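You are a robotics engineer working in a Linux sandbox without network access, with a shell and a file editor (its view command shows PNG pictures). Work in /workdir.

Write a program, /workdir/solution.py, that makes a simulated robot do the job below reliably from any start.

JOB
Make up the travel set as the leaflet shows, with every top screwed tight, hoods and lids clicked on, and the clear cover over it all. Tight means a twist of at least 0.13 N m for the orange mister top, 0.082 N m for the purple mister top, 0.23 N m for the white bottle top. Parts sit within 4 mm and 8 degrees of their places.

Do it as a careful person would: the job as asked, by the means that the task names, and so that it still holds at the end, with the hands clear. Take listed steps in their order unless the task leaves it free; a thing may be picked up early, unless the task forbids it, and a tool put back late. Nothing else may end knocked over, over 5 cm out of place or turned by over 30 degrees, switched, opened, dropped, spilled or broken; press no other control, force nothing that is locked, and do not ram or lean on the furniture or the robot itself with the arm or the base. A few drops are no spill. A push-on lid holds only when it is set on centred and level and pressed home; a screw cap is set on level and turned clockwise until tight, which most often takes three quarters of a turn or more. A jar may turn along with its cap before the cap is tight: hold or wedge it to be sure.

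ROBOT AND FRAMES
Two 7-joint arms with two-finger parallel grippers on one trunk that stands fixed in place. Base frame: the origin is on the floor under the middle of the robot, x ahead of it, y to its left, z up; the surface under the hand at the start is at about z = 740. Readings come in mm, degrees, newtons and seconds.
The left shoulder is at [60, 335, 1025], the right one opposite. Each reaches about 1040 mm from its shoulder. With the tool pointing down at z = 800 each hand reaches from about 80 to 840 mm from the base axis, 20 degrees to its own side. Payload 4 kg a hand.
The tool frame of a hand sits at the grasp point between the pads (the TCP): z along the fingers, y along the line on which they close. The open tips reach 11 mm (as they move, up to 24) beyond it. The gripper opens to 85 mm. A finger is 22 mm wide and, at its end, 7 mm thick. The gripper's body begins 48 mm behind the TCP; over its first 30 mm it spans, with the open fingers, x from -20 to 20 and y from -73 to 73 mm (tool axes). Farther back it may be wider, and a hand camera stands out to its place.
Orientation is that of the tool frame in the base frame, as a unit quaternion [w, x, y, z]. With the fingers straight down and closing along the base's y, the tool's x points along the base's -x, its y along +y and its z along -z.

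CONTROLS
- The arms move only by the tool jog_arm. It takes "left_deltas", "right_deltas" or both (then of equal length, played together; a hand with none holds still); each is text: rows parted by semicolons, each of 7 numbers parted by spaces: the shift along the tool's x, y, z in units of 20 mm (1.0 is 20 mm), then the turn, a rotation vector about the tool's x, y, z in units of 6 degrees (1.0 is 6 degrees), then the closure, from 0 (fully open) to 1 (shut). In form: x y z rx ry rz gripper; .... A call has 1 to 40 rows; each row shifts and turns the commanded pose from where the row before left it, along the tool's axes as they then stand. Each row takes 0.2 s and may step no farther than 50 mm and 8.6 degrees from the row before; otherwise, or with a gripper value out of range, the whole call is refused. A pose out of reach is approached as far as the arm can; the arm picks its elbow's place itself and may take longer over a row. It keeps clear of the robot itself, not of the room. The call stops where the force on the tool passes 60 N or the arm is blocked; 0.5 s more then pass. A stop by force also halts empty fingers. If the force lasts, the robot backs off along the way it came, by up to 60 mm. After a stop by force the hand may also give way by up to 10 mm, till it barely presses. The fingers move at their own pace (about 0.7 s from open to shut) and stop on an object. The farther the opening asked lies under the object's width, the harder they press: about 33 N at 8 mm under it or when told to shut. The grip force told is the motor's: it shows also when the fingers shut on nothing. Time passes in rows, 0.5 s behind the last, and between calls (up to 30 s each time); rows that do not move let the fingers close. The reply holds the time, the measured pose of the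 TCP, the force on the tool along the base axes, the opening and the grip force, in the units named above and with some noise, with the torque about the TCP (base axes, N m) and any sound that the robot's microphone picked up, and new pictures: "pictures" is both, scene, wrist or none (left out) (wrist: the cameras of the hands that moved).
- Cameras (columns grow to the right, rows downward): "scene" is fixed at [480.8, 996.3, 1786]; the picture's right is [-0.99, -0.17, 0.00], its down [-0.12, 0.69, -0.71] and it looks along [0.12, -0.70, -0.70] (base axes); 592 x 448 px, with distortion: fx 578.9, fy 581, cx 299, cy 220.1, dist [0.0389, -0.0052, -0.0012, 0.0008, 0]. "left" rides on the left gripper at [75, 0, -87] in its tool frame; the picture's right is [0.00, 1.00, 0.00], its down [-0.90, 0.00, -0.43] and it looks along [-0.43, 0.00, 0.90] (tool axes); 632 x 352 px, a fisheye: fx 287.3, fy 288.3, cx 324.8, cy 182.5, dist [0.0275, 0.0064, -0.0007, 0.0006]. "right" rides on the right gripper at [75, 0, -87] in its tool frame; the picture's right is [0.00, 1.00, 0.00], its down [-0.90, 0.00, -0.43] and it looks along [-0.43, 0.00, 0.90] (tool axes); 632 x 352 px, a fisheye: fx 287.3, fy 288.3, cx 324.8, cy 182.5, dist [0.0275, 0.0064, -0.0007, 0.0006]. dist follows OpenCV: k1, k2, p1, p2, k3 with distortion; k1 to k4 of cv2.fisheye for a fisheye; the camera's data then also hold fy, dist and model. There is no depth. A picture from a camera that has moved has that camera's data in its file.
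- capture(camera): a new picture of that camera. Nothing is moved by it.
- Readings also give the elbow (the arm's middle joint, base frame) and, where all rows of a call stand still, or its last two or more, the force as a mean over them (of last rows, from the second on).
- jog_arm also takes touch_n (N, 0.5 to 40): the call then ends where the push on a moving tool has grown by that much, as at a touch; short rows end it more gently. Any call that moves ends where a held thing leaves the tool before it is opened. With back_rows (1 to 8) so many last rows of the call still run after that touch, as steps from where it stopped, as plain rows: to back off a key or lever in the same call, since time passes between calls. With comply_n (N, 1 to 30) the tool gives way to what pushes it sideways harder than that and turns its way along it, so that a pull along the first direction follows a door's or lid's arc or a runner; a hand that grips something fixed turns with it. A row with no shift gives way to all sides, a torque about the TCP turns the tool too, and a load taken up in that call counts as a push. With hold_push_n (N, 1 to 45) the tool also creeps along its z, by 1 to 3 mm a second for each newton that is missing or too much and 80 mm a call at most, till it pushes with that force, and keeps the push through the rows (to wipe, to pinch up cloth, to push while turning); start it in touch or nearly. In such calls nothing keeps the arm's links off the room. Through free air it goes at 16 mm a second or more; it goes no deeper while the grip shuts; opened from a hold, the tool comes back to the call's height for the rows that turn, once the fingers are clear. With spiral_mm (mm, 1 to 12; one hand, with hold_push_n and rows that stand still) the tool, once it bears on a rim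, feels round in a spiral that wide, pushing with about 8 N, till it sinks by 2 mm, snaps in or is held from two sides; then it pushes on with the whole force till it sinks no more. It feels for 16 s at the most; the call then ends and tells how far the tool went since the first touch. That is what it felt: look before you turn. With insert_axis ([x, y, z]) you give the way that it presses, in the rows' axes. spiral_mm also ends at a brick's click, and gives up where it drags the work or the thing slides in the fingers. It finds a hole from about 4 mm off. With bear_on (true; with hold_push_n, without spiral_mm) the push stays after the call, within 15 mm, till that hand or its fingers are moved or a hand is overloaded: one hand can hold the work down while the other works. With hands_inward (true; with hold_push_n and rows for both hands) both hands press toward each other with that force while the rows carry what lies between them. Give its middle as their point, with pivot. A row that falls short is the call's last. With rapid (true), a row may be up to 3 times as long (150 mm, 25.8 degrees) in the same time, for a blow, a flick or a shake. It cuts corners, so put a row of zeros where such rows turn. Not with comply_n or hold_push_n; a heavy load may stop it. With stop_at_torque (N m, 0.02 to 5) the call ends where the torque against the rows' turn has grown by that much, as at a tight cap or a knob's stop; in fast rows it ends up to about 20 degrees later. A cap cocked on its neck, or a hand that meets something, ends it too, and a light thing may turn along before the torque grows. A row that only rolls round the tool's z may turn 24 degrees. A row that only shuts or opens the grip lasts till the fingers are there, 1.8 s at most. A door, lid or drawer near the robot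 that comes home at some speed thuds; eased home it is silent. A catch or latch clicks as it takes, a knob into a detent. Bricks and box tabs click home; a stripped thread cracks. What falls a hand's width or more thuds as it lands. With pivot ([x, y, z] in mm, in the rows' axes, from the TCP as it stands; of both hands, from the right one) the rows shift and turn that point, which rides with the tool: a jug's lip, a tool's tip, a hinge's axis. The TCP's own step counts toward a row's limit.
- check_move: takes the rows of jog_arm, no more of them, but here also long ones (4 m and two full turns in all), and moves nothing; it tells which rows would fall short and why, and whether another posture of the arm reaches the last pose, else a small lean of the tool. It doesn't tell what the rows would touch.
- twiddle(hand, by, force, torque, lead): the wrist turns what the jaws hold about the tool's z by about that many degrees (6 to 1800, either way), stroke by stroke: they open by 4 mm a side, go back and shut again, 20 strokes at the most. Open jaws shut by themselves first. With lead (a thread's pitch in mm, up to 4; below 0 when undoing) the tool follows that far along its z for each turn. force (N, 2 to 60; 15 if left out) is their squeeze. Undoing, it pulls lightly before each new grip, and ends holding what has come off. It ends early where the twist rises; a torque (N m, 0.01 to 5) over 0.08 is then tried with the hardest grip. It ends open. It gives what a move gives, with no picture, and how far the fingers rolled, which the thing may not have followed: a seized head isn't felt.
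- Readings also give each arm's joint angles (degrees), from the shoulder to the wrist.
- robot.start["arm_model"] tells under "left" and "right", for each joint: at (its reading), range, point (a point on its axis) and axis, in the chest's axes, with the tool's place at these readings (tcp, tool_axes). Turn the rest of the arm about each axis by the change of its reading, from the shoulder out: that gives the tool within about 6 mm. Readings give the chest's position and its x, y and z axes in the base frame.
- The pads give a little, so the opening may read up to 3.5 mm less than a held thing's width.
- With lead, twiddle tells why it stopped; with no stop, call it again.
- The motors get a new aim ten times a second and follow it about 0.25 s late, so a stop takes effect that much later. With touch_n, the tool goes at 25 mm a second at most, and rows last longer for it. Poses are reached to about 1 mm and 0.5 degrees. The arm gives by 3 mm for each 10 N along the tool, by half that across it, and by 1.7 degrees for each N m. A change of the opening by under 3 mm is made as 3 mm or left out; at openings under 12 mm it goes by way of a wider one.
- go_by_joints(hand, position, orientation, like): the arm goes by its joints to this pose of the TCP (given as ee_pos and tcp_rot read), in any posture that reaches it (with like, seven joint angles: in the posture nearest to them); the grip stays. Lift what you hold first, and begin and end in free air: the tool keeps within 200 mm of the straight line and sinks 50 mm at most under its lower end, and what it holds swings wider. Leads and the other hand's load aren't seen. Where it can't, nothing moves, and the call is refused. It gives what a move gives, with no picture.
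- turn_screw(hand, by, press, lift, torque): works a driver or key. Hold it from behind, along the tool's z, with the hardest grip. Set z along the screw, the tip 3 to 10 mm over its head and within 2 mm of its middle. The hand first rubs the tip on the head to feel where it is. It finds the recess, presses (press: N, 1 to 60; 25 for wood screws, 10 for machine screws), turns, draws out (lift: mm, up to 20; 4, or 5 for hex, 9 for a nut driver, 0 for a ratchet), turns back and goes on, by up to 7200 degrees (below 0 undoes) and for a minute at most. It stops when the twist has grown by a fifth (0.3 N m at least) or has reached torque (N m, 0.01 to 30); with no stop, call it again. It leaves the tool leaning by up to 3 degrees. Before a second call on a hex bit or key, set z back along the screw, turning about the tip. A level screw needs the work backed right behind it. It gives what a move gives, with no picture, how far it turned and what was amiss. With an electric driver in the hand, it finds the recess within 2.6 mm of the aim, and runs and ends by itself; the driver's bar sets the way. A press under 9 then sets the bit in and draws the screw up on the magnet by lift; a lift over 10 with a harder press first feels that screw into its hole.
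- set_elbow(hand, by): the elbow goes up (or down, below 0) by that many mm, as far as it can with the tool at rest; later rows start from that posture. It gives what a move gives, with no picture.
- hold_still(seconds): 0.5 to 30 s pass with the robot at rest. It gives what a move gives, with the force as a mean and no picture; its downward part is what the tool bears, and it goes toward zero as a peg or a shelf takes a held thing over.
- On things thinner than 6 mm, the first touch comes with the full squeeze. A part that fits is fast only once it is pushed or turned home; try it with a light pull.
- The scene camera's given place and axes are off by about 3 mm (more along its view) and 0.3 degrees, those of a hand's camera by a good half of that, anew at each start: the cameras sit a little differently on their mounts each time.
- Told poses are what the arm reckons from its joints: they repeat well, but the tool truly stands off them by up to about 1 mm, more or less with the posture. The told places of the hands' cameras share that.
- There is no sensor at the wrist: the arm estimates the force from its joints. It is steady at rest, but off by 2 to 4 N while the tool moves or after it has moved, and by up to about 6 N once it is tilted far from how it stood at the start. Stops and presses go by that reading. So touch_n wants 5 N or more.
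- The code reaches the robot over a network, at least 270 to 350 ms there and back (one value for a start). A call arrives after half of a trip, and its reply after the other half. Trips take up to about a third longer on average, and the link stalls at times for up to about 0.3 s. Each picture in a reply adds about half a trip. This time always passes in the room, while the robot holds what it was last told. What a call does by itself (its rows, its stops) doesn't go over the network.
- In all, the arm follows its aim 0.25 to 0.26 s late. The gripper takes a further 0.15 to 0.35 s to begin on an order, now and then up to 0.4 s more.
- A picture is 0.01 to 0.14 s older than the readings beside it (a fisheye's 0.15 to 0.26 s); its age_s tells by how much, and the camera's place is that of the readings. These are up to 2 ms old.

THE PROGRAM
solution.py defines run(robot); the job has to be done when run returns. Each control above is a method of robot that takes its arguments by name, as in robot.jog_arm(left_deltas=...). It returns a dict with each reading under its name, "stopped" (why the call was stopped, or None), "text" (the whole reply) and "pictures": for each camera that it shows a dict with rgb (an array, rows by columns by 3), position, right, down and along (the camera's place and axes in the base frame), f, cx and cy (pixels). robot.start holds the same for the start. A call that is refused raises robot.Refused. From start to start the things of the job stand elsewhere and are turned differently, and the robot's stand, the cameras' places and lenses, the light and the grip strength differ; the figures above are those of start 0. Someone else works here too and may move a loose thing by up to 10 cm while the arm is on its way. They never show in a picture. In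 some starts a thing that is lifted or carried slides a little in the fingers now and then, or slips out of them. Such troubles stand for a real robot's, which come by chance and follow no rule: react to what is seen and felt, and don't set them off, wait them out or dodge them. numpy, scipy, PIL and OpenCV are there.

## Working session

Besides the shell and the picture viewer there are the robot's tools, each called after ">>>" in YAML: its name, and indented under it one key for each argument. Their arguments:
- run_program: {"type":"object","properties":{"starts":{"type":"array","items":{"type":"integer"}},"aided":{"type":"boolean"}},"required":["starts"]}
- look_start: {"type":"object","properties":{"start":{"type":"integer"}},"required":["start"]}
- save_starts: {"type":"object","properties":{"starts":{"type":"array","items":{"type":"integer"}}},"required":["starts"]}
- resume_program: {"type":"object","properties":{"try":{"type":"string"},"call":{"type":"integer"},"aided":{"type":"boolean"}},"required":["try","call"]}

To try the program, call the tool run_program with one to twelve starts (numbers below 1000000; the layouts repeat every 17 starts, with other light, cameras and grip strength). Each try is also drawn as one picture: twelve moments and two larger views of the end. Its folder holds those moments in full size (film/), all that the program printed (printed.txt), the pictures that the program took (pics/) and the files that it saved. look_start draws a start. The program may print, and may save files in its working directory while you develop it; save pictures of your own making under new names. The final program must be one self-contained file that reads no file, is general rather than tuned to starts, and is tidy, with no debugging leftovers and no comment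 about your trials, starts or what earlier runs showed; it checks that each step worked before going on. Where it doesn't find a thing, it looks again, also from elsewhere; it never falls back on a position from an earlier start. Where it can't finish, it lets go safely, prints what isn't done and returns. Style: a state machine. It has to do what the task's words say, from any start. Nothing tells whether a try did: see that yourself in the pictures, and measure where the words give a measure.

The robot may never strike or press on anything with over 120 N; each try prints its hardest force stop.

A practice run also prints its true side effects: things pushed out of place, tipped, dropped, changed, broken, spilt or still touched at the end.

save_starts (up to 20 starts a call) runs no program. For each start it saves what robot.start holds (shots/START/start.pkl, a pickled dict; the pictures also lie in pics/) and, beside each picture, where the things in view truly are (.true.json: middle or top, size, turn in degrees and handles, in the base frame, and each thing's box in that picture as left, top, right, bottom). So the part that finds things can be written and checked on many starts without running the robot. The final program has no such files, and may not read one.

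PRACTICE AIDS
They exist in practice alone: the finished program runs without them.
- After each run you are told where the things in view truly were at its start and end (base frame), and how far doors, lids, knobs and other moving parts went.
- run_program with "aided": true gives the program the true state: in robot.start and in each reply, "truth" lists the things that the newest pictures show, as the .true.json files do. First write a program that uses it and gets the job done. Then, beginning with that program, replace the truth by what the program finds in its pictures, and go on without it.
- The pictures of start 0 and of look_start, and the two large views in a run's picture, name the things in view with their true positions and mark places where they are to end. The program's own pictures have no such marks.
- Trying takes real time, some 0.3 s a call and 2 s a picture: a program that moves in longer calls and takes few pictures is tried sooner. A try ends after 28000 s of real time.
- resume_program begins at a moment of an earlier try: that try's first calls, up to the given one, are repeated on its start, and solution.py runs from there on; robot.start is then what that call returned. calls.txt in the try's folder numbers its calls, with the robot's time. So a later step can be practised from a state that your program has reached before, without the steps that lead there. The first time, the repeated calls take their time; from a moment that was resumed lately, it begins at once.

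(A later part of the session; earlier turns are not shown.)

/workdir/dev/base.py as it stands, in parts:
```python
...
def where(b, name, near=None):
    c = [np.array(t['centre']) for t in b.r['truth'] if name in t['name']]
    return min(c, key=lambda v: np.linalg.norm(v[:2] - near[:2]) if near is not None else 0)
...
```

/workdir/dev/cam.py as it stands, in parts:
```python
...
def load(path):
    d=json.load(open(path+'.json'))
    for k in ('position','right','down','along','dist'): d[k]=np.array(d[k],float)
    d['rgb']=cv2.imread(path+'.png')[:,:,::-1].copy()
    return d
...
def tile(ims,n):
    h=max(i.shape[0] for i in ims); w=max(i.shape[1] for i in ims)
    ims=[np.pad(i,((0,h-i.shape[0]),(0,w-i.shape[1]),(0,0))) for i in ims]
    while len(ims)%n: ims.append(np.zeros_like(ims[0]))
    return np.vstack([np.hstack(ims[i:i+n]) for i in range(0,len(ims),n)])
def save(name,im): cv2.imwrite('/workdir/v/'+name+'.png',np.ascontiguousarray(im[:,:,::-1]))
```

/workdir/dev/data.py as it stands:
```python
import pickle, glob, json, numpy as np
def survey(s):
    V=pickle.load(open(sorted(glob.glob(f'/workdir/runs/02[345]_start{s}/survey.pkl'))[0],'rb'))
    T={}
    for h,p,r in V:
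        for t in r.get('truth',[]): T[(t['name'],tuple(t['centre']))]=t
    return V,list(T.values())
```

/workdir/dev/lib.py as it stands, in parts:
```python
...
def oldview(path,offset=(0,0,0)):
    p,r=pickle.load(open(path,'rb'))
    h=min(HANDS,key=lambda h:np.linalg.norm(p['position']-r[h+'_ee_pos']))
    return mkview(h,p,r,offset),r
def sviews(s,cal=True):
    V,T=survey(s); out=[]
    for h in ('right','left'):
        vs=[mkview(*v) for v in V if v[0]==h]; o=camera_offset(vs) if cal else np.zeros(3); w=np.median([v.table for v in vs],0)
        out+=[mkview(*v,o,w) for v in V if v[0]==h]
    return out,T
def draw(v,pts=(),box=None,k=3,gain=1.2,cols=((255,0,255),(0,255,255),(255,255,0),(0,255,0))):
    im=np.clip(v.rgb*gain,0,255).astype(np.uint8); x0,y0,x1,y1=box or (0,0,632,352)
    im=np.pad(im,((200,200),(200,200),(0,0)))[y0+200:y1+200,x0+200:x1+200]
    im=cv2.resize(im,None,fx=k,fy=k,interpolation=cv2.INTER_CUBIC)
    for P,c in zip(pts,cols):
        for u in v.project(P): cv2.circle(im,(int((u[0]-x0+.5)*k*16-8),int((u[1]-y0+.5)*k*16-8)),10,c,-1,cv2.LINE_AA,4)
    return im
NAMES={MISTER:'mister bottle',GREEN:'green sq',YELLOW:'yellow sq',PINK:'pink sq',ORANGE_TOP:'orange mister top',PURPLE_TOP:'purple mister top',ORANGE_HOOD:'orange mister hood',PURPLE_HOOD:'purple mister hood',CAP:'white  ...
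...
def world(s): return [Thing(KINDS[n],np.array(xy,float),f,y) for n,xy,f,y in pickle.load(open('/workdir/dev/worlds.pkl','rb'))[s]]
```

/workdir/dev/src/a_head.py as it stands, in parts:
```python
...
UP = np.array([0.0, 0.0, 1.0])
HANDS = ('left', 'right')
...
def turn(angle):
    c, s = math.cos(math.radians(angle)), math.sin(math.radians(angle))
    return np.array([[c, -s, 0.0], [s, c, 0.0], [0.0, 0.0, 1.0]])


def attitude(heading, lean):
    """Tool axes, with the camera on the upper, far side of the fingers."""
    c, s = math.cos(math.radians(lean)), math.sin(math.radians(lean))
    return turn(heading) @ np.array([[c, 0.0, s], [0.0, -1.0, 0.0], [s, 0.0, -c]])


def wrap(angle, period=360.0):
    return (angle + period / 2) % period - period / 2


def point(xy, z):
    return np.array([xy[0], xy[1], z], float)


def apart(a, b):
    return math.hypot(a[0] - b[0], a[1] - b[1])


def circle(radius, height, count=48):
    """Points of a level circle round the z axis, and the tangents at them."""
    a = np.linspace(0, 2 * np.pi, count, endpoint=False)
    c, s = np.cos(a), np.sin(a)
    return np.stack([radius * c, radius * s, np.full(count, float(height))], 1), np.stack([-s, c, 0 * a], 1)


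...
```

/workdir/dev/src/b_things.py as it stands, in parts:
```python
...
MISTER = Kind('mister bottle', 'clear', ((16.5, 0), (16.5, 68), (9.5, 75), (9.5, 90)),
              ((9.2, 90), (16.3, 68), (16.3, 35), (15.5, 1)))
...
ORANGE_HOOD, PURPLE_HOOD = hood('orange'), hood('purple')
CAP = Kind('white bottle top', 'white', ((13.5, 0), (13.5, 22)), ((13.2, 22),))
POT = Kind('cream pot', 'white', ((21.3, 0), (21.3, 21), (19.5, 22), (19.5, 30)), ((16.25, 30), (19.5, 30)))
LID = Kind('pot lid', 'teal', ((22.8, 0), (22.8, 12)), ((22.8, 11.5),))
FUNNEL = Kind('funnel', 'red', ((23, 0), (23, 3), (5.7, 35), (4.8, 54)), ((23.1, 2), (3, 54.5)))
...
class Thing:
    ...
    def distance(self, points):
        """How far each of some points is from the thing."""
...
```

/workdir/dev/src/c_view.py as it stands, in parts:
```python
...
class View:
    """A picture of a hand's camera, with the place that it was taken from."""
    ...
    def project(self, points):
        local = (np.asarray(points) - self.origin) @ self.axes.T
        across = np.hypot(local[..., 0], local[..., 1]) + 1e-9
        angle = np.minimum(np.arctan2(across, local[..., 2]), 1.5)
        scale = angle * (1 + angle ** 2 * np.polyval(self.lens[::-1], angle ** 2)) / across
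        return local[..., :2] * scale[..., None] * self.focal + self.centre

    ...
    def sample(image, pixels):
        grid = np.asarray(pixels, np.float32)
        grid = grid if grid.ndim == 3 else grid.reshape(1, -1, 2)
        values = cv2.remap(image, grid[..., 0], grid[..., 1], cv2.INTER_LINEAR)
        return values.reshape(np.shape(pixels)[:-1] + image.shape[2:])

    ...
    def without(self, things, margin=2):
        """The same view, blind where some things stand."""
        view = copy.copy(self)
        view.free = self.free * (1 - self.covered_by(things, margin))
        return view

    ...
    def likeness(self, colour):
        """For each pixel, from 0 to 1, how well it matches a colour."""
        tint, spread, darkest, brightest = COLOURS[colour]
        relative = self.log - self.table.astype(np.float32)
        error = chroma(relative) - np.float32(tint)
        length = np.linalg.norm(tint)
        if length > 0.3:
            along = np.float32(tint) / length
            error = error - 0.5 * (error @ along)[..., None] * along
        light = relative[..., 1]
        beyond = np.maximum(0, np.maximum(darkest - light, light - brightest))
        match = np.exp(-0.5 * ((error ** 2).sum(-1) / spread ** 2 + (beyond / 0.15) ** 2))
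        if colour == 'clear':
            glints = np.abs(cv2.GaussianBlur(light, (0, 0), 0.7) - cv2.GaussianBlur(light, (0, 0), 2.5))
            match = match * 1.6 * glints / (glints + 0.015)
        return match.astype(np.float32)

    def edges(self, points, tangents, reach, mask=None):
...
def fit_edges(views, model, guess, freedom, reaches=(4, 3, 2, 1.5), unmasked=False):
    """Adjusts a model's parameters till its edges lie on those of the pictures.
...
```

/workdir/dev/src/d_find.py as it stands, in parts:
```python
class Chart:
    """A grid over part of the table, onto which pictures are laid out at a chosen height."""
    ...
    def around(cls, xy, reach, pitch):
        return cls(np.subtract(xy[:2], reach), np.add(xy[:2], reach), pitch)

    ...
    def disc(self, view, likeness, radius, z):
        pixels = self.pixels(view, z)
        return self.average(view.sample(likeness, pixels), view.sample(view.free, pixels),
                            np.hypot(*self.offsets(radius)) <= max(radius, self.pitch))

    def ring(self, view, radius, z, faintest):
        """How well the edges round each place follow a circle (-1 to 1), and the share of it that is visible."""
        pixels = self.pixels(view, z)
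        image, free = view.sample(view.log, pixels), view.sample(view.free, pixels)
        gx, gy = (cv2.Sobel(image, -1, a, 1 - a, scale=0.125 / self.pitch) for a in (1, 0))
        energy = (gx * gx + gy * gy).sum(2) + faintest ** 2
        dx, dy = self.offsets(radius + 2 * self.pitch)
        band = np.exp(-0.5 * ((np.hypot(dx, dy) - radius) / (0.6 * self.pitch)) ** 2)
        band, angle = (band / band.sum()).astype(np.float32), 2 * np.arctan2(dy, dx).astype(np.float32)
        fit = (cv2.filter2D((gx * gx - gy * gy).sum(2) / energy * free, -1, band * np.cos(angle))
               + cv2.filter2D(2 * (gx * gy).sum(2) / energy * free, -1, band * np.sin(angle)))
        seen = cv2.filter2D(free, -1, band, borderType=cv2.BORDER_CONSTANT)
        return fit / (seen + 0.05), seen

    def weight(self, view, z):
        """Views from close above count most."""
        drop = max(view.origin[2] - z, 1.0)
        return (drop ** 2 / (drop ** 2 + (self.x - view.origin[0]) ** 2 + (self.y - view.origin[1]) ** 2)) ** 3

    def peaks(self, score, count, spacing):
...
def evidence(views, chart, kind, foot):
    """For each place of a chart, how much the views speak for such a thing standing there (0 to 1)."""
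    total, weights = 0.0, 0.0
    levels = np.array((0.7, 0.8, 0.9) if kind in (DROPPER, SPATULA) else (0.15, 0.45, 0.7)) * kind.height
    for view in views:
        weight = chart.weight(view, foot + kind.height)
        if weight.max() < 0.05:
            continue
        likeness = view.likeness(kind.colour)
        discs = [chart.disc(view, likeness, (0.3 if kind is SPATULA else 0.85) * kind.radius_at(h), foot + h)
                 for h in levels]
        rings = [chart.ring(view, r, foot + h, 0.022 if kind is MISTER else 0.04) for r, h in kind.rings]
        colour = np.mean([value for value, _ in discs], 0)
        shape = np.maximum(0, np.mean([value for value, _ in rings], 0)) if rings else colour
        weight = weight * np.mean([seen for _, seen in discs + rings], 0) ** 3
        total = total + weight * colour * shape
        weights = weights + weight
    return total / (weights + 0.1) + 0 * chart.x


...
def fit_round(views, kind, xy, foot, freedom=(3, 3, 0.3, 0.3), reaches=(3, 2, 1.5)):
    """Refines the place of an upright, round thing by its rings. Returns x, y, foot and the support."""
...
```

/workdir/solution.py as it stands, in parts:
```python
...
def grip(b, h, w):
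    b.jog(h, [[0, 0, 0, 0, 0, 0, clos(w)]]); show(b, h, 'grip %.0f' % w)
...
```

```bash
cd /workdir; python3 - <<'E'
s=open('dev/src/d_find.py').read()
s=s.replace("total = total + weight * colour * shape","total = total + weight * np.sqrt(np.maximum(0, colour * shape))")
s=s.replace("return total / (weights + 0.1) + 0 * chart.x","return (total / (weights + 0.05)) ** 2")
s=s.replace("    total, weights = 0.0, 0.0\n    levels","    total, weights = np.zeros_like(chart.x), 0.0\n    levels")
s=s.replace("(self.y - view.origin[1]) ** 2)) ** 3","(self.y - view.origin[1]) ** 2)) ** 2").replace("weight.max() < 0.05","weight.max() < 0.1")
open('dev/src/d_find.py','w').write(s)
E
cat > /tmp/m.py <<'E'
exec(open('/workdir/dev/lib.py').read())
ch=Chart((490,-480),(920,420),2.0); G=np.stack([ch.x,ch.y,0*ch.x+TABLE+1],-1)
R={k:[] for k in NAMES}; CAL={CAP:[],LID:[]}
for s in range(int(sys.argv[1]),17,2):
    vs,T=sviews(s); Wd=world(s); things=[t for t in Wd if isinstance(t.kind,Fixture)]
    rack=[t for t in things if t.kind is RACK][0]
    for k,u in RACK_HOLES.items():
        c=Chart.around(rack.at(u),14,1.5); pk=c.peaks(evidence(vs,c,k,k.foot),1,12); things.append(Thing(k,pk[0][0],k.foot))
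        c=Chart.around(rack.at(-u),14,1.5); p2=c.peaks(evidence(vs,c,k,k.foot),1,12)
        R[k].append((pk[0][1],p2[0][1],apart(pk[0][0],rack.at(u)),*p2[0][0]))
    vs=[v.without([t for t in things if t.kind is not COVER]) for v in vs]
    for k,c in LOOSE.items():
        if k is MISTER: vs=[v.without([t for t in things if t.kind is COVER]) for v in vs]
        e=evidence(vs,ch,k,k.foot)
        for t in things: e[t.distance(G)<k.radius-4]=0
        pk=ch.peaks(e,c+1,2*k.radius-2); tr=[t.xy for t in Wd if t.kind is k]
        err=max([min(apart(p,q) for q in tr) for p,_ in pk[:c]])
        R[k].append((pk[c-1][1],pk[c][1],err,*pk[c][0])); new=[Thing(k,p) for p,_ in pk[:c]]; things+=new
        if k in CAL:
            for t in new:
                near=[v for v in vs if apart(v.origin,t.xy)<230]
                pts,tan=circle(1,0)
                q,su=fit_edges(near,lambda q,v:(pts*q[3]+q[:3],tan,1.),(*t.xy,TABLE+k.rings[0][1],k.rings[0][0]),(3,3,3,1),(3,2,1.5)); CAL[k].append([q[2],q[3],su])
        vs=[v.without(new) for v in vs]
for k,r in R.items():
    r=np.array(r); i=np.argmax(r[:,1]/r[:,0]); print('%-18s true min %.2f med %.2f  false max %.2f  worst'%(k.name,r[:,0].min(),np.median(r[:,0]),r[:,1].max()),r[i],'err max %.1f'%r[:,2].max())
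print({k.name:np.median(v,0) for k,v in CAL.items()})
E
export OMP_NUM_THREADS=1; (python3 /tmp/m.py 0 > /tmp/o0 & python3 /tmp/m.py 1 > /tmp/o1; wait); cat /tmp/o0 /tmp/o1
```

```text
mister bottle      true min 0.13 med 0.18  false max 0.11  worst [  0.15   0.11   2.24 528.   -86.  ] err max 2.2
green bottle       true min 0.46 med 0.49  false max 0.04  worst [  0.46   0.04   2.   640.    52.  ] err max 2.0
yellow bottle      true min 0.39 med 0.42  false max 0.01  worst [   0.42    0.01    1.41  590.   -122.  ] err max 2.2
pink bottle        true min 0.42 med 0.46  false max 0.03  worst [  0.46   0.03   0.   540.     2.  ] err max 2.0
orange mister top  true min 0.26 med 0.32  false max 0.01  worst [   0.3     0.01    1.12  754.23 -320.34] err max 1.1
purple mister top  true min 0.25 med 0.37  false max 0.00  worst [   0.35    0.      1.12  719.43 -343.15] err max 1.1
orange hood        true min 0.21 med 0.26  false max 0.00  worst [   0.21    0.      1.    604.   -286.  ] err max 1.4
purple hood        true min 0.27 med 0.36  false max 0.00  worst [   0.27    0.      1.    606.   -328.  ] err max 2.2
white bottle top   true min 0.24 med 0.29  false max 0.15  worst [  0.3    0.14   0.   882.   124.  ] err max 2.0
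cream pot          true min 0.29 med 0.34  false max 0.11  worst [   0.29    0.1     0.    526.   -190.  ] err max 2.0
pot lid            true min 0.46 med 0.51  false max 0.04  worst [  0.47   0.04   2.   904.    64.  ] err max 2.0
funnel             true min 0.40 med 0.52  false max 0.01  worst [  0.44   0.01   1.41 910.     2.  ] err max 1.4
dropper            true min 0.35 med 0.44  false max 0.00  worst [   0.44    0.      1.12  734.59 -224.95] err max 2.5
spatula            true min 0.36 med 0.57  false max 0.00  worst [   0.47    0.      4.12  773.65 -256.36] err max 4.1
{'white bottle top': array([761.08,  13.16,   0.91]), 'pot lid': array([750.58,  22.47,   0.79])}
mister bottle      true min 0.15 med 0.16  false max 0.12  worst [  0.15   0.11   2.24 548.   -84.  ] err max 2.2
green bottle       true min 0.39 med 0.52  false max 0.03  worst [  0.47   0.03   1.   562.     8.  ] err max 1.4
yellow bottle      true min 0.33 med 0.42  false max 0.01  worst [   0.45    0.01    1.41  558.   -168.  ] err max 2.2
pink bottle        true min 0.36 med 0.46  false max 0.03  worst [  0.42   0.03   1.   566.    -8.  ] err max 2.2
orange mister top  true min 0.24 med 0.30  false max 0.01  worst [   0.29    0.01    0.71  730.72 -325.45] err max 2.1
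purple mister top  true min 0.33 med 0.38  false max 0.00  worst [   0.36    0.      0.71  766.46 -368.85] err max 2.1
orange hood        true min 0.16 med 0.28  false max 0.00  worst [   0.28    0.      1.41  778.   -192.  ] err max 2.2
purple hood        true min 0.35 med 0.39  false max 0.01  worst [   0.37    0.      2.    546.   -404.  ] err max 2.0
white bottle top   true min 0.15 med 0.22  false max 0.15  worst [   0.15    0.12    2.    576.   -328.  ] err max 2.8
cream pot          true min 0.25 med 0.32  false max 0.12  worst [   0.27    0.09    0.    626.   -238.  ] err max 2.0
pot lid            true min 0.43 med 0.50  false max 0.04  worst [  0.54   0.04   0.   902.     8.  ] err max 2.0
funnel             true min 0.39 med 0.47  false max 0.00  worst [  0.46   0.     2.24 886.   -40.  ] err max 2.2
dropper            true min 0.40 med 0.46  false max 0.00  worst [   0.45    0.      0.71  796.21 -244.16] err max 2.2
spatula            true min 0.27 med 0.42  false max 0.00  worst [   0.35    0.      2.24  721.96 -264.32] err max 4.1
{'white bottle top': array([761.33,  13.17,   0.91]), 'pot lid': array([750.65,  22.36,   0.79])}
```

```bash
cd /workdir; sed -i "s/((13.5, 0), (13.5, 22)), ((13.2, 22),))/((13.5, 0), (13.5, 22)), ((13.15, 21.3),))/; s/((22.8, 0), (22.8, 12)), ((22.8, 11.5),))/((22.5, 0), (22.5, 11)), ((22.4, 10.6),))/" dev/src/b_things.py; cat > /tmp/m.py <<'E'
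exec(open('/workdir/dev/lib.py').read())
ims=[]
for s,xy in ((6,(528,-86)),(13,(548,-84))):
    vs,T=sviews(s); Wd=world(s); vs=[v.without([t for t in Wd if t.kind is not MISTER]) for v in vs]
    ch=Chart.around(xy,31,1.5); i=len(ch.x)//2
    for v in (vs[0],vs[1],vs[2],vs[5]):
        L=v.likeness('clear')
        print(np.array([ch.weight(v,830)[i,i]]),np.array([[a[i,i] for a in ch.ring(v,r,TABLE+h,.022)] for r,h in MISTER.rings]).T.tolist().__repr__()[:0],np.array([[a[i,i] for a in ch.ring(v,r,TABLE+h,.022)] for r,h in MISTER.rings]).T.ravel(),np.array([ch.disc(v,L,14,TABLE+h)[0][i,i] for h in (13,40,63)]))
        P=np.vstack([circle(r,h)[0] for r,h in MISTER.rings])+[*xy,TABLE]; u=v.project(P).mean(0).astype(int)
        ims.append(draw(v,[P],(u[0]-50,u[1]-50,u[0]+50,u[1]+50),3,1.5))
save('a',tile(ims,4))
E
python3 /tmp/m.py
```

```text
[0.18]  [ 0.   -0.02  0.58 -0.22  0.    0.25  0.3   0.76] [0.76 0.21 0.5 ]
[0.99]  [0.59 0.38 0.37 0.36 0.74 0.74 0.76 0.81] [0.37 0.37 0.38]
[0.38]  [ 0.    0.03 -0.14 -0.23  0.    0.21  0.45  0.78] [0.44 0.45 0.39]
[0.33]  [-0.08  0.03  0.15  0.    0.86  0.73  0.26  0.  ] [0.   0.37 0.32]
[0.18]  [ 0.08  0.02 -0.    0.    0.33  0.23  0.    0.04] [-0.    0.    0.46]
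[0.98]  [0.11 0.3  0.24 0.21 1.   0.77 0.87 0.92] [0.56 0.55 0.54]
[0.33]  [ 0.   -0.   -0.02  0.06  0.    0.    0.4   0.9 ] [0.75 0.78 0.  ]
[0.27]  [-0.   -0.35  0.28 -0.04 -0.    0.15  0.07  0.29] [0.64 0.   0.  ]
```

View /workdir/v/a.png

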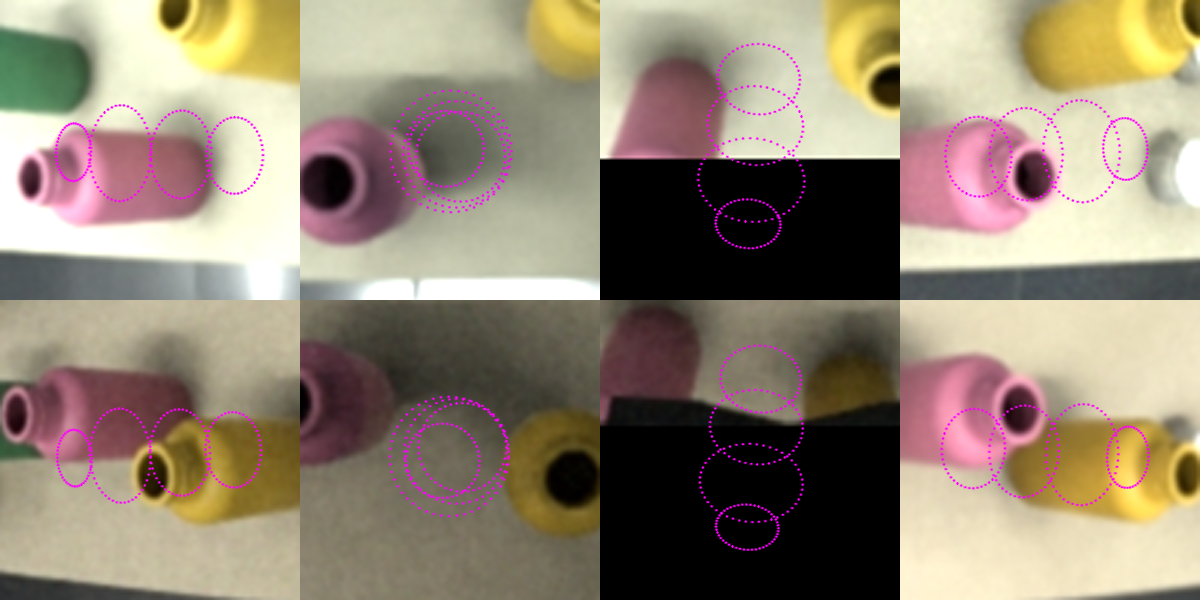

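```bash
cd /workdir; python3 - <<'E'
s=open('dev/src/c_view.py').read()
s=s.replace('''            glints = np.abs(cv2.GaussianBlur(light, (0, 0), 0.7) - cv2.GaussianBlur(light, (0, 0), 2.5))
            match = match * 1.6 * glints / (glints + 0.015)
        return match.astype(np.float32)
''','''            glints = self.detail()[..., 1] ** 2
            match = match * 1.6 * glints / (glints + 0.015 ** 2 + 4 * np.median(glints[self.free > 0]))
        return match.astype(np.float32)

    def detail(self):
        """The fine structure of the picture without its soft shadows: all that there is to see of clear plastic."""
        grey = self.log.mean(2)
        around = cv2.GaussianBlur(grey * self.free, (0, 0), 2.5) / (cv2.GaussianBlur(self.free, (0, 0), 2.5) + 1e-4)
        return np.dstack([cv2.GaussianBlur((grey - around) * self.free, (0, 0), 0.6)] * 3)
''')
open('dev/src/c_view.py','w').write(s)
s=open('dev/src/d_find.py').read()
s=s.replace("def ring(self, view, radius, z, faintest):","def ring(self, view, picture, radius, z):").replace("+ faintest ** 2","+ 0.04 ** 2").replace("view.sample(view.log, pixels), view.sample(view.free, pixels)\n        gx","view.sample(picture, pixels), view.sample(view.free, pixels)\n        gx")
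s=s.replace("        rings = [chart.ring(view, r, foot + h, 0.022 if kind is MISTER else 0.04) for r, h in kind.rings]","        picture = 3 * view.detail() if kind is MISTER else view.log\n        rings = [chart.ring(view, picture, r, foot + h) for r, h in kind.rings]")
s=s.replace("(weights + 0.05)) ** 2","(weights + 0.1)) ** 2")
open('dev/src/d_find.py','w').write(s)
E
cat > /tmp/m.py <<'E'
exec(open('/workdir/dev/lib.py').read())
ch=Chart((500,-460),(900,220),1.5); R=[]
for s in range(17):
    vs,T=sviews(s); Wd=world(s); M=[t for t in Wd if t.kind is MISTER]; others=[t for t in Wd if t.kind not in (MISTER,)]
    vs=[v.without(others,3) for v in vs]; G=np.stack([ch.x,ch.y,0*ch.x+TABLE+1],-1); ban=np.min([t.distance(G) for t in others],0)<12
    e=np.where(ban,0,evidence(vs,ch,MISTER,TABLE)); pk=ch.peaks(e,3,31)
    R.append([pk[1][1],pk[2][1],*pk[2][0],max(min(apart(p,m.xy) for m in M) for p,_ in pk[:2])])
R=np.array(R); print(R.T)
for f in ('017_start0/m0_look','017_start0/m1_look','017_start0/m0_grip'):
    v,r=oldview(f'runs/{f}.pkl',(-1.8,-.7,-2.6)); xy=(632,-172) if 'm0' in f else (641,-237)
    c=Chart.around(xy,60,1.0); pk=c.peaks(evidence([v],c,MISTER,TABLE),3,20); print(f,pk,fit_round([v],MISTER,pk[0][0],TABLE),fit_round([v],MISTER,pk[1][0],TABLE))
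E
time python3 /tmp/m.py
```

```text
[[   0.13    0.14    0.14    0.14    0.15    0.14    0.12    0.12    0.12    0.16    0.15    0.15    0.17    0.11    0.15    0.13    0.12]
 [   0.02    0.03    0.02    0.02    0.02    0.03    0.03    0.02    0.02    0.05    0.02    0.02    0.04    0.03    0.02    0.02    0.03]
 [ 609.5   536.    630.5   638.    653.    597.5   623.    708.5   642.5   578.    888.5   654.5   854.    666.5   878.    663.5   641.  ]
 [-199.    -95.5  -211.   -209.5  -175.   -140.5  -220.   -122.5  -214.   -328.    -19.   -182.5    44.   -154.     29.   -278.5  -188.5 ]
 [   1.58    1.12    0.5     2.24    3.91    1.41    2.5     1.8     2.55    1.12    1.5     2.55    2.06    1.41    1.12    2.55    2.24]]
017_start0/m0_look [(array([ 633., -171.]), 0.26520861277728863), (array([ 589., -224.]), 0.02564137178027987), (array([ 662., -119.]), 0.020403838040645432)] (array([ 632.38, -171.84,  740.01]), np.float64(0.7559553652393575)) (array([ 587.51, -223.63,  740.  ]), np.float64(0.2141352403883966))
017_start0/m1_look [(array([ 641., -237.]), 0.26319580390088343), (array([ 587., -242.]), 0.07059449449173952), (array([ 666., -257.]), 0.011101276549123048)] (array([ 641.  , -237.19,  740.01]), np.float64(0.754602237623565)) (array([ 586.69, -241.97,  739.99]), np.float64(0.13102461367237325))
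017_start0/m0_grip [(array([ 634., -171.]), 0.20638705376341016), (array([ 660., -123.]), 0.011626085432133228), (array([ 660., -153.]), 0.008128677576234955)] (array([ 634.28, -171.1 ,  740.06]), np.float64(0.5577991340733781)) (array([ 660.04, -123.52,  739.97]), np.float64(0.13226293394078759))
real	0m28.933s
user	0m29.647s
sys	0m0.408s
```

```bash
cd /workdir; grep -h -o "stopped[^|]\{0,160\}" runs/*/calls.txt | sort | uniq -c | sort -rn | head -8; sed -n 1,6p runs/021_start0/calls.txt | cut -c1-300; grep -h -i "heard\|short\|left the\|leaves" runs/*/printed.txt | cut -c1-50,150-420 | sed 's/[0-9.-]\+/#/g' | sort | uniq -c | sort -rn | head -8 | cut -c1-330; python3 - <<'E'
import pickle
p,r=pickle.load(open('/workdir/runs/021_start0/lid0_aim.pkl','rb')); print(r['text'][:1500]); print(r.keys())
E
grep -n "snap" runs/020_start0/printed.txt runs/021_start0/printed.txt | cut -c1-300 | head; grep -h "funnel" runs/021_start0/printed.txt | cut -c1-200
```

```text
1 9.4 s go_by_joints
2 20.7 s go_by_joints
3 22.8 s jog_arm
4 23.2 s capture
5 24.7 s jog_arm
6 27.3 s jog_arm
      3 # az # z [#, #, #] R F [#, #,t hand out of reach, approached as far as the arm can: row # (row #: joint # at its end (# is at the shoulder); short by # mm and # degrees)']
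      2  # [#, #, #] az # F [#, #
      1 # az # z [#, #, #] R F [#, #ht hand out of reach, approached as far as the arm can: row # (row #: joint # at its end (# is at the shoulder); short by # mm and # degrees)']
      1 # az # z [#, #, #] R F [#, #,hand out of reach, approached as far as the arm can: row # (row #: joint # at its end (# is at the shoulder); short by # mm and # degrees)']
      1  # [#, #, #] az # F [#, #,
      1    !! short by [# #  #] []
      1    !! short by [# #   #] []
      1    !! short by [#  # #] []
time_s: 653.6
left_ee_pos: [663.9, 158.3, 824.8]
left_tcp_rot: [0.031, 0.966, -0.14, 0.215]
left_wrist_force: [2.0, 0.2, -0.5]
left_moment: [-0.19, 0.15, -0.11]
left_opening: 45.2
left_grip_force: 31.7
left_joint angles: [-15.2, 56.9, -55.9, 93.6, 77.6, 43.0, -56.7]
left_elbow: [395.0, 430.0, 1259.2]
right_ee_pos: [400.1, -449.9, 1050.2]
right_tcp_rot: [0.013, 0.981, -0.172, 0.086]
right_wrist_force: [1.1, 0.9, 1.7]
right_moment: [0.01, 0.11, -0.03]
right_opening: 40.3
right_grip_force: 0.0
right_joint angles: [-91.8, 19.4, -91.6, 104.4, 24.2, 67.8, -25.7]
right_elbow: [43.9, -463.0, 1423.8]
left joints allow a turn about the tool's z of: [230.0, -230.0]
chest position: [0.2, -0.0, 1024.9]
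chest axes: [[1.0, 0.0, 0.0], [0.0, 1.0, 0.0], [0.0, 0.0, 1.0]]
dict_keys(['stopped', 'text', 'time_s', 'left_ee_pos', 'left_tcp_rot', 'left_wrist_force', 'left_moment', 'left_opening', 'left_grip_force', 'left_joint angles', 'left_elbow', 'right_ee_pos', 'right_tcp_rot', 'right_wrist_force', 'right_moment', 'right_opening', 'right_grip_force', 'right_joint angles', 'right_elbow', "left joints allow a turn about the tool's z of", 'chest position', 'chest axes', 'truth'])
runs/020_start0/printed.txt:51: 506.6 [763.9, 147.0, 871.0] az -145.4 F [-1.1, -2.5, 9.6] M [0.21, 0.08, 0.3] open 21.4 18.5 ['heard: snap']
runs/020_start0/printed.txt:84: 554.0 [756.6, 85.6, 870.0] az -149.3 F [0.7, 0.9, 6.4] M [-0.07, 0.1, 0.2] open 21.1 19.2 ['heard: snap']
runs/021_start0/printed.txt:60: 673.1 [701.7, 146.6, 802.4] az 164.0 F [-0.5, 0.9, 20.9] M [-0.24, 0.16, 0.04] open 45.2 32.5 ['heard: snap']
      truth travel funnel [564, 289, 828] yaw -108 tilt 0 [801, 855]
      truth travel case [725, 32, 755] yaw -93 tilt 0 [740, 770]; travel funnel [693, 11, 806] yaw -129 tilt 1 [778, 833]
      truth travel case [725, 32, 755] yaw -93 tilt 0 [740, 770]; travel funnel [693, 11, 796] yaw -130 tilt 2 [768, 824]
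      truth travel case [725, 32, 755] yaw -93 tilt 0 [740, 770]; travel funnel [694, 13, 790] yaw -137 tilt 17 [755, 826]
```

```bash
cd /workdir/dev/src; cat > e_arm.py <<'E'

# ------------------------------------------------------------------------------------------------ moving

class Trouble(Exception):
    """A step did not go as it should."""


GRIP_DEPTH = 12.0
SHOULDERS = {'left': np.array([60.0, 335.0, 1025.0]), 'right': np.array([60.0, -335.0, 1025.0])}


def bearing(side, xy):
    return math.degrees(math.atan2(xy[1] - SHOULDERS[side][1], xy[0] - SHOULDERS[side][0]))


@dataclass(frozen=True, eq=False)
class Pose:
    """Where the point between the finger tips is, and the hand's attitude."""
    grip: np.ndarray
    heading: float
    lean: float

    @property
    def axes(self):
        return attitude(self.heading, self.lean)

    @property
    def tcp(self):
        return self.grip - GRIP_DEPTH * self.axes[:, 2]

    @property
    def ahead(self):
        return turn(self.heading)[:, 0]

    def shifted(self, shift):
        return Pose(self.grip + shift, self.heading, self.lean)

    def at_height(self, z):
        return Pose(point(self.grip, z), self.heading, self.lean)

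    def toward(self, other, share):
        return Pose(self.grip + share * (other.grip - self.grip),
                    self.heading + share * wrap(other.heading - self.heading),
                    self.lean + share * (other.lean - self.lean))

    def stretch(self, side):
        """Distance from a shoulder to the wrist."""
        return np.linalg.norm(self.tcp - 309.5 * self.axes[:, 2] - SHOULDERS[side])


PARKED = {'left': Pose(np.array([400.0, 450.0, 1040.0]), 20, 10),
          'right': Pose(np.array([400.0, -450.0, 1040.0]), -20, 10)}


class Arm:
    """One arm with its gripper and camera. It keeps track of the pose that it was last told."""

    def __init__(self, robot, side):
        self.robot, self.side, self.reading = robot, side, robot.start
        self.width = self.opening
        self.parked = False
        self.camera_offset, self.white = np.zeros(3), None
        self.resync()

    @property
    def tcp(self):
        return np.array(self.reading[self.side + '_ee_pos'], float)

    @property
    def axes(self):
        return Rotation.from_quat(np.roll(self.reading[self.side + '_tcp_rot'], -1)).as_matrix()

    @property
    def pose(self):
        _, y, z = self.axes.T
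        heading = math.degrees(math.atan2(y[0], -y[1]))
        return Pose(self.tcp + GRIP_DEPTH * z, heading, math.degrees(math.atan2(z @ turn(heading)[:, 0], -z[2])))

    @property
    def opening(self):
        return float(self.reading[self.side + '_opening'])

    @property
    def push(self):
        return float(self.reading[self.side + '_wrist_force'][2])

    @property
    def holding(self):
        return self.opening > self.width + 1.8

    def heard(self, *sounds):
        lines = [text for text in self.reading['text'].splitlines() if text.startswith('heard')]
        return any(sound in text for text in lines for sound in sounds)

    def resync(self):
        self.told, self.told_tcp, self.told_axes = self.pose, self.tcp, self.axes

    def move(self, *poses, width=None, pace=35.0, swing=7.5, rest=0, **options):
        """Goes through some poses. Returns whether a touch, if one was allowed for, ended the move early."""
        self.parked = False
        self.width = self.width if width is None else min(85.0, max(0.0, width))
        way = []
        for pose in poses:
            start = way[-1] if way else self.told
            count = max(1, math.ceil(max(np.linalg.norm(pose.grip - start.grip) / pace,
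                                         math.hypot(wrap(pose.heading - start.heading), pose.lean - start.lean) / swing)))
            way += [start.toward(pose, (i + 1) / count) for i in range(count)]
        way += [way[-1] if way else None] * rest
        for first in range(0, len(way), 40):
            rows = '; '.join(self._row(pose) for pose in way[first:first + 40])
            self.reading = self.robot.jog_arm(**{self.side + '_deltas': rows}, **options)
            if self.reading['stopped'] or 'out of reach' in self.reading['text']:
                self.resync()
                if self.reading['stopped'] and 'touch_n' in options:
                    return True
                raise Trouble('the %s arm stopped: %s' % (self.side, self.reading['stopped'] or 'out of reach'))
        return False

    def _row(self, pose):
        row = np.zeros(6)
        if pose is not None:
            row[:3] = self.told_axes.T @ (pose.tcp - self.told_tcp) / 20
            row[3:] = Rotation.from_matrix(self.told_axes.T @ pose.axes).as_rotvec(degrees=True) / 6
            self.told, self.told_tcp, self.told_axes = pose, pose.tcp, pose.axes
        return ' '.join('%.5f' % value for value in (*row, 1 - self.width / 85))

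    def set_width(self, width):
        self.move(width=width, rest=1)

    def travel(self, pose):
        """A long move of the empty hand through free air, into a posture that suits the work."""
        self.parked = False
        if self.pose.grip[2] < TRAVEL_HEIGHT - 5:
            self.move(self.told.at_height(TRAVEL_HEIGHT))
        first_joint = (bearing(self.side, pose.grip) if self.side == 'right' else -bearing(self.side, pose.grip)) - 35
        self.reading = self.robot.go_by_joints(
            hand=self.side, position=pose.tcp.tolist(), like=[first_joint, 40, -60, 100, 70, 45, -60],
            orientation=np.roll(Rotation.from_matrix(pose.axes).as_quat(), 1).tolist())
        self.resync()
        if self.reading['stopped']:
            raise Trouble('the %s arm stopped: %s' % (self.side, self.reading['stopped']))

    def park(self):
        if not self.parked:
            self.travel(PARKED[self.side])
            self.parked = True

    def look(self, *poses, **options):
        """Takes a picture, at rest at the end of a move."""
        self.move(*poses, rest=2, pictures='wrist', **options)
        if self.side not in (self.reading.get('pictures') or {}):
            self.reading = dict(self.reading, pictures=self.robot.capture(camera=self.side)['pictures'])
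        return View(self.reading['pictures'][self.side], self.tcp, self.axes, self.opening,
                    self.camera_offset, self.white)

E
sed -i 's/^HANDS = .*/HANDS = ('"'left', 'right'"')\nTRAVEL_HEIGHT = 950.0/' a_head.py
cat > ../e15.py <<'E'
def run(robot):
    np.set_printoptions(suppress=True, precision=2, linewidth=200)
    A = {s: Arm(robot, s) for s in HANDS}; A['left'].park(); a = A['right']
    rng = np.random.default_rng(0)
    for xy, lean in (((760, 150), 38), ((740, -20), 30), ((700, -90), 20)):
        P = Pose(point(xy, 880), bearing('right', xy), lean)
        a.travel(P.at_height(950))
        for mode in ('direct', 'vert', 'zig'):
            for rep in range(2):
                a.move(P.shifted(-45 * P.ahead + 20 * UP)); a.move(P.shifted(20 * UP))
                trim = np.zeros(3); log = []
                side = np.cross(UP, P.ahead)
                for i in range(5):
                    g = P.shifted(trim)
                    if mode == 'direct': a.move(g, pace=5)
                    elif mode == 'vert': a.move(g.shifted(10 * UP), g, pace=5)
                    else: a.move(g.shifted(10 * UP + 4 * side), g.shifted(10 * UP), g, pace=5)
                    e = P.grip - a.pose.grip; log.append('%5.2f %5.2f' % (e @ P.ahead, e @ side)); trim += e * [1, 1, 0] * 0.9
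                for d in (3, 8):
                    a.move(g.shifted(-d * UP), pace=2.5, touch_n=6); e = P.grip - d * UP - a.pose.grip; log.append('>%5.2f %5.2f z%5.2f' % (e @ P.ahead, e @ side, e[2]))
                print(xy, '%-6s' % mode, ' | '.join(log))
E
cd /workdir; cat dev/src/[a-e]_*.py dev/e15.py > solution.py
```

```text
(no output)
```

>>> run_program:
  starts: [0]
  aided: true

```text
start 0: the program crashed; ended at 19 s after 3 calls; force stops 0; side effects: none; picture: runs/026_start0/film.png
truly, at the start (base frame, mm): travel case middle [733.0, 34.0, 755.0], turned -96.0 degrees; mister bottle middle [632.0, -172.0, 785.0], turned -102.0 degrees; mister bottle middle [641.0, -237.0, 785.0], turned -86.0 degrees; green squeeze bottle middle [606.0, 38.0, 783.0], turned -95.0 degrees; yellow squeeze bottle middle [536.0, -132.0, 783.0], turned -110.0 degrees; pink squeeze bottle middle [565.0, -18.0, 783.0], turned -95.0 degrees; cream pot middle [584.0, 211.0, 755.0], turned -81.0 degrees; cream pot middle [543.0, 115.0, 755.0], turned -74.0 degrees; travel funnel middle [563.0, 290.0, 767.0], turned -107.0 degrees; dropper middle [725.0, -347.0, 788.0], turned -114.0 degrees; cream spatula middle [746.0, -301.0, 785.0], turned -114.0 degrees; case cover middle [734.0, 432.0, 806.0], turned -3.0 degrees; orange mister top middle [773.0, -242.0, 803.0], turned -114.0 degrees; orange mister hood middle [652.0, -306.0, 752.0], turned -89.0 degrees; purple mister top middle [796.0, -192.0, 803.0], turned -114.0 degrees; purple mister hood middle [581.0, -367.0, 752.0], turned -70.0 degrees
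truly, at the end (base frame, mm): travel case middle [733.0, 34.0, 755.0], turned -96.0 degrees; mister bottle middle [632.0, -172.0, 785.0], turned -102.0 degrees; mister bottle middle [641.0, -237.0, 785.0], turned -86.0 degrees; green squeeze bottle middle [606.0, 38.0, 783.0], turned -95.0 degrees; yellow squeeze bottle middle [536.0, -132.0, 783.0], turned -110.0 degrees; pink squeeze bottle middle [565.0, -18.0, 783.0], turned -95.0 degrees; cream pot middle [584.0, 211.0, 755.0], turned -81.0 degrees; cream pot middle [543.0, 115.0, 755.0], turned -74.0 degrees; travel funnel middle [563.0, 290.0, 767.0], turned -107.0 degrees; dropper middle [725.0, -347.0, 788.0], turned -114.0 degrees; cream spatula middle [746.0, -301.0, 785.0], turned -114.0 degrees; case cover middle [734.0, 432.0, 806.0], turned -3.0 degrees; orange mister top middle [773.0, -242.0, 803.0], turned -114.0 degrees; orange mister hood middle [652.0, -306.0, 752.0], turned -89.0 degrees; purple mister top middle [796.0, -192.0, 803.0], turned -114.0 degrees; purple mister hood middle [581.0, -367.0, 752.0], turned -70.0 degrees
Traceback (most recent call last):
  File "solution.py", line 686, in run
    a.move(P.shifted(-45 * P.ahead + 20 * UP)); a.move(P.shifted(20 * UP))
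    ~~~~~~^^^^^^^^^^^^^^^^^^^^^^^^^^^^^^^^^^^^
  File "solution.py", line 632, in move
    self.reading = self.robot.jog_arm(**{self.side + '_deltas': rows}, **options)
                   ~~~~~~~~~~~~~~~~~~^^^^^^^^^^^^^^^^^^^^^^^^^^^^^^^^^^^^^^^^^^^^
Refused: -0.00118 is not a number from 0 to 1
```

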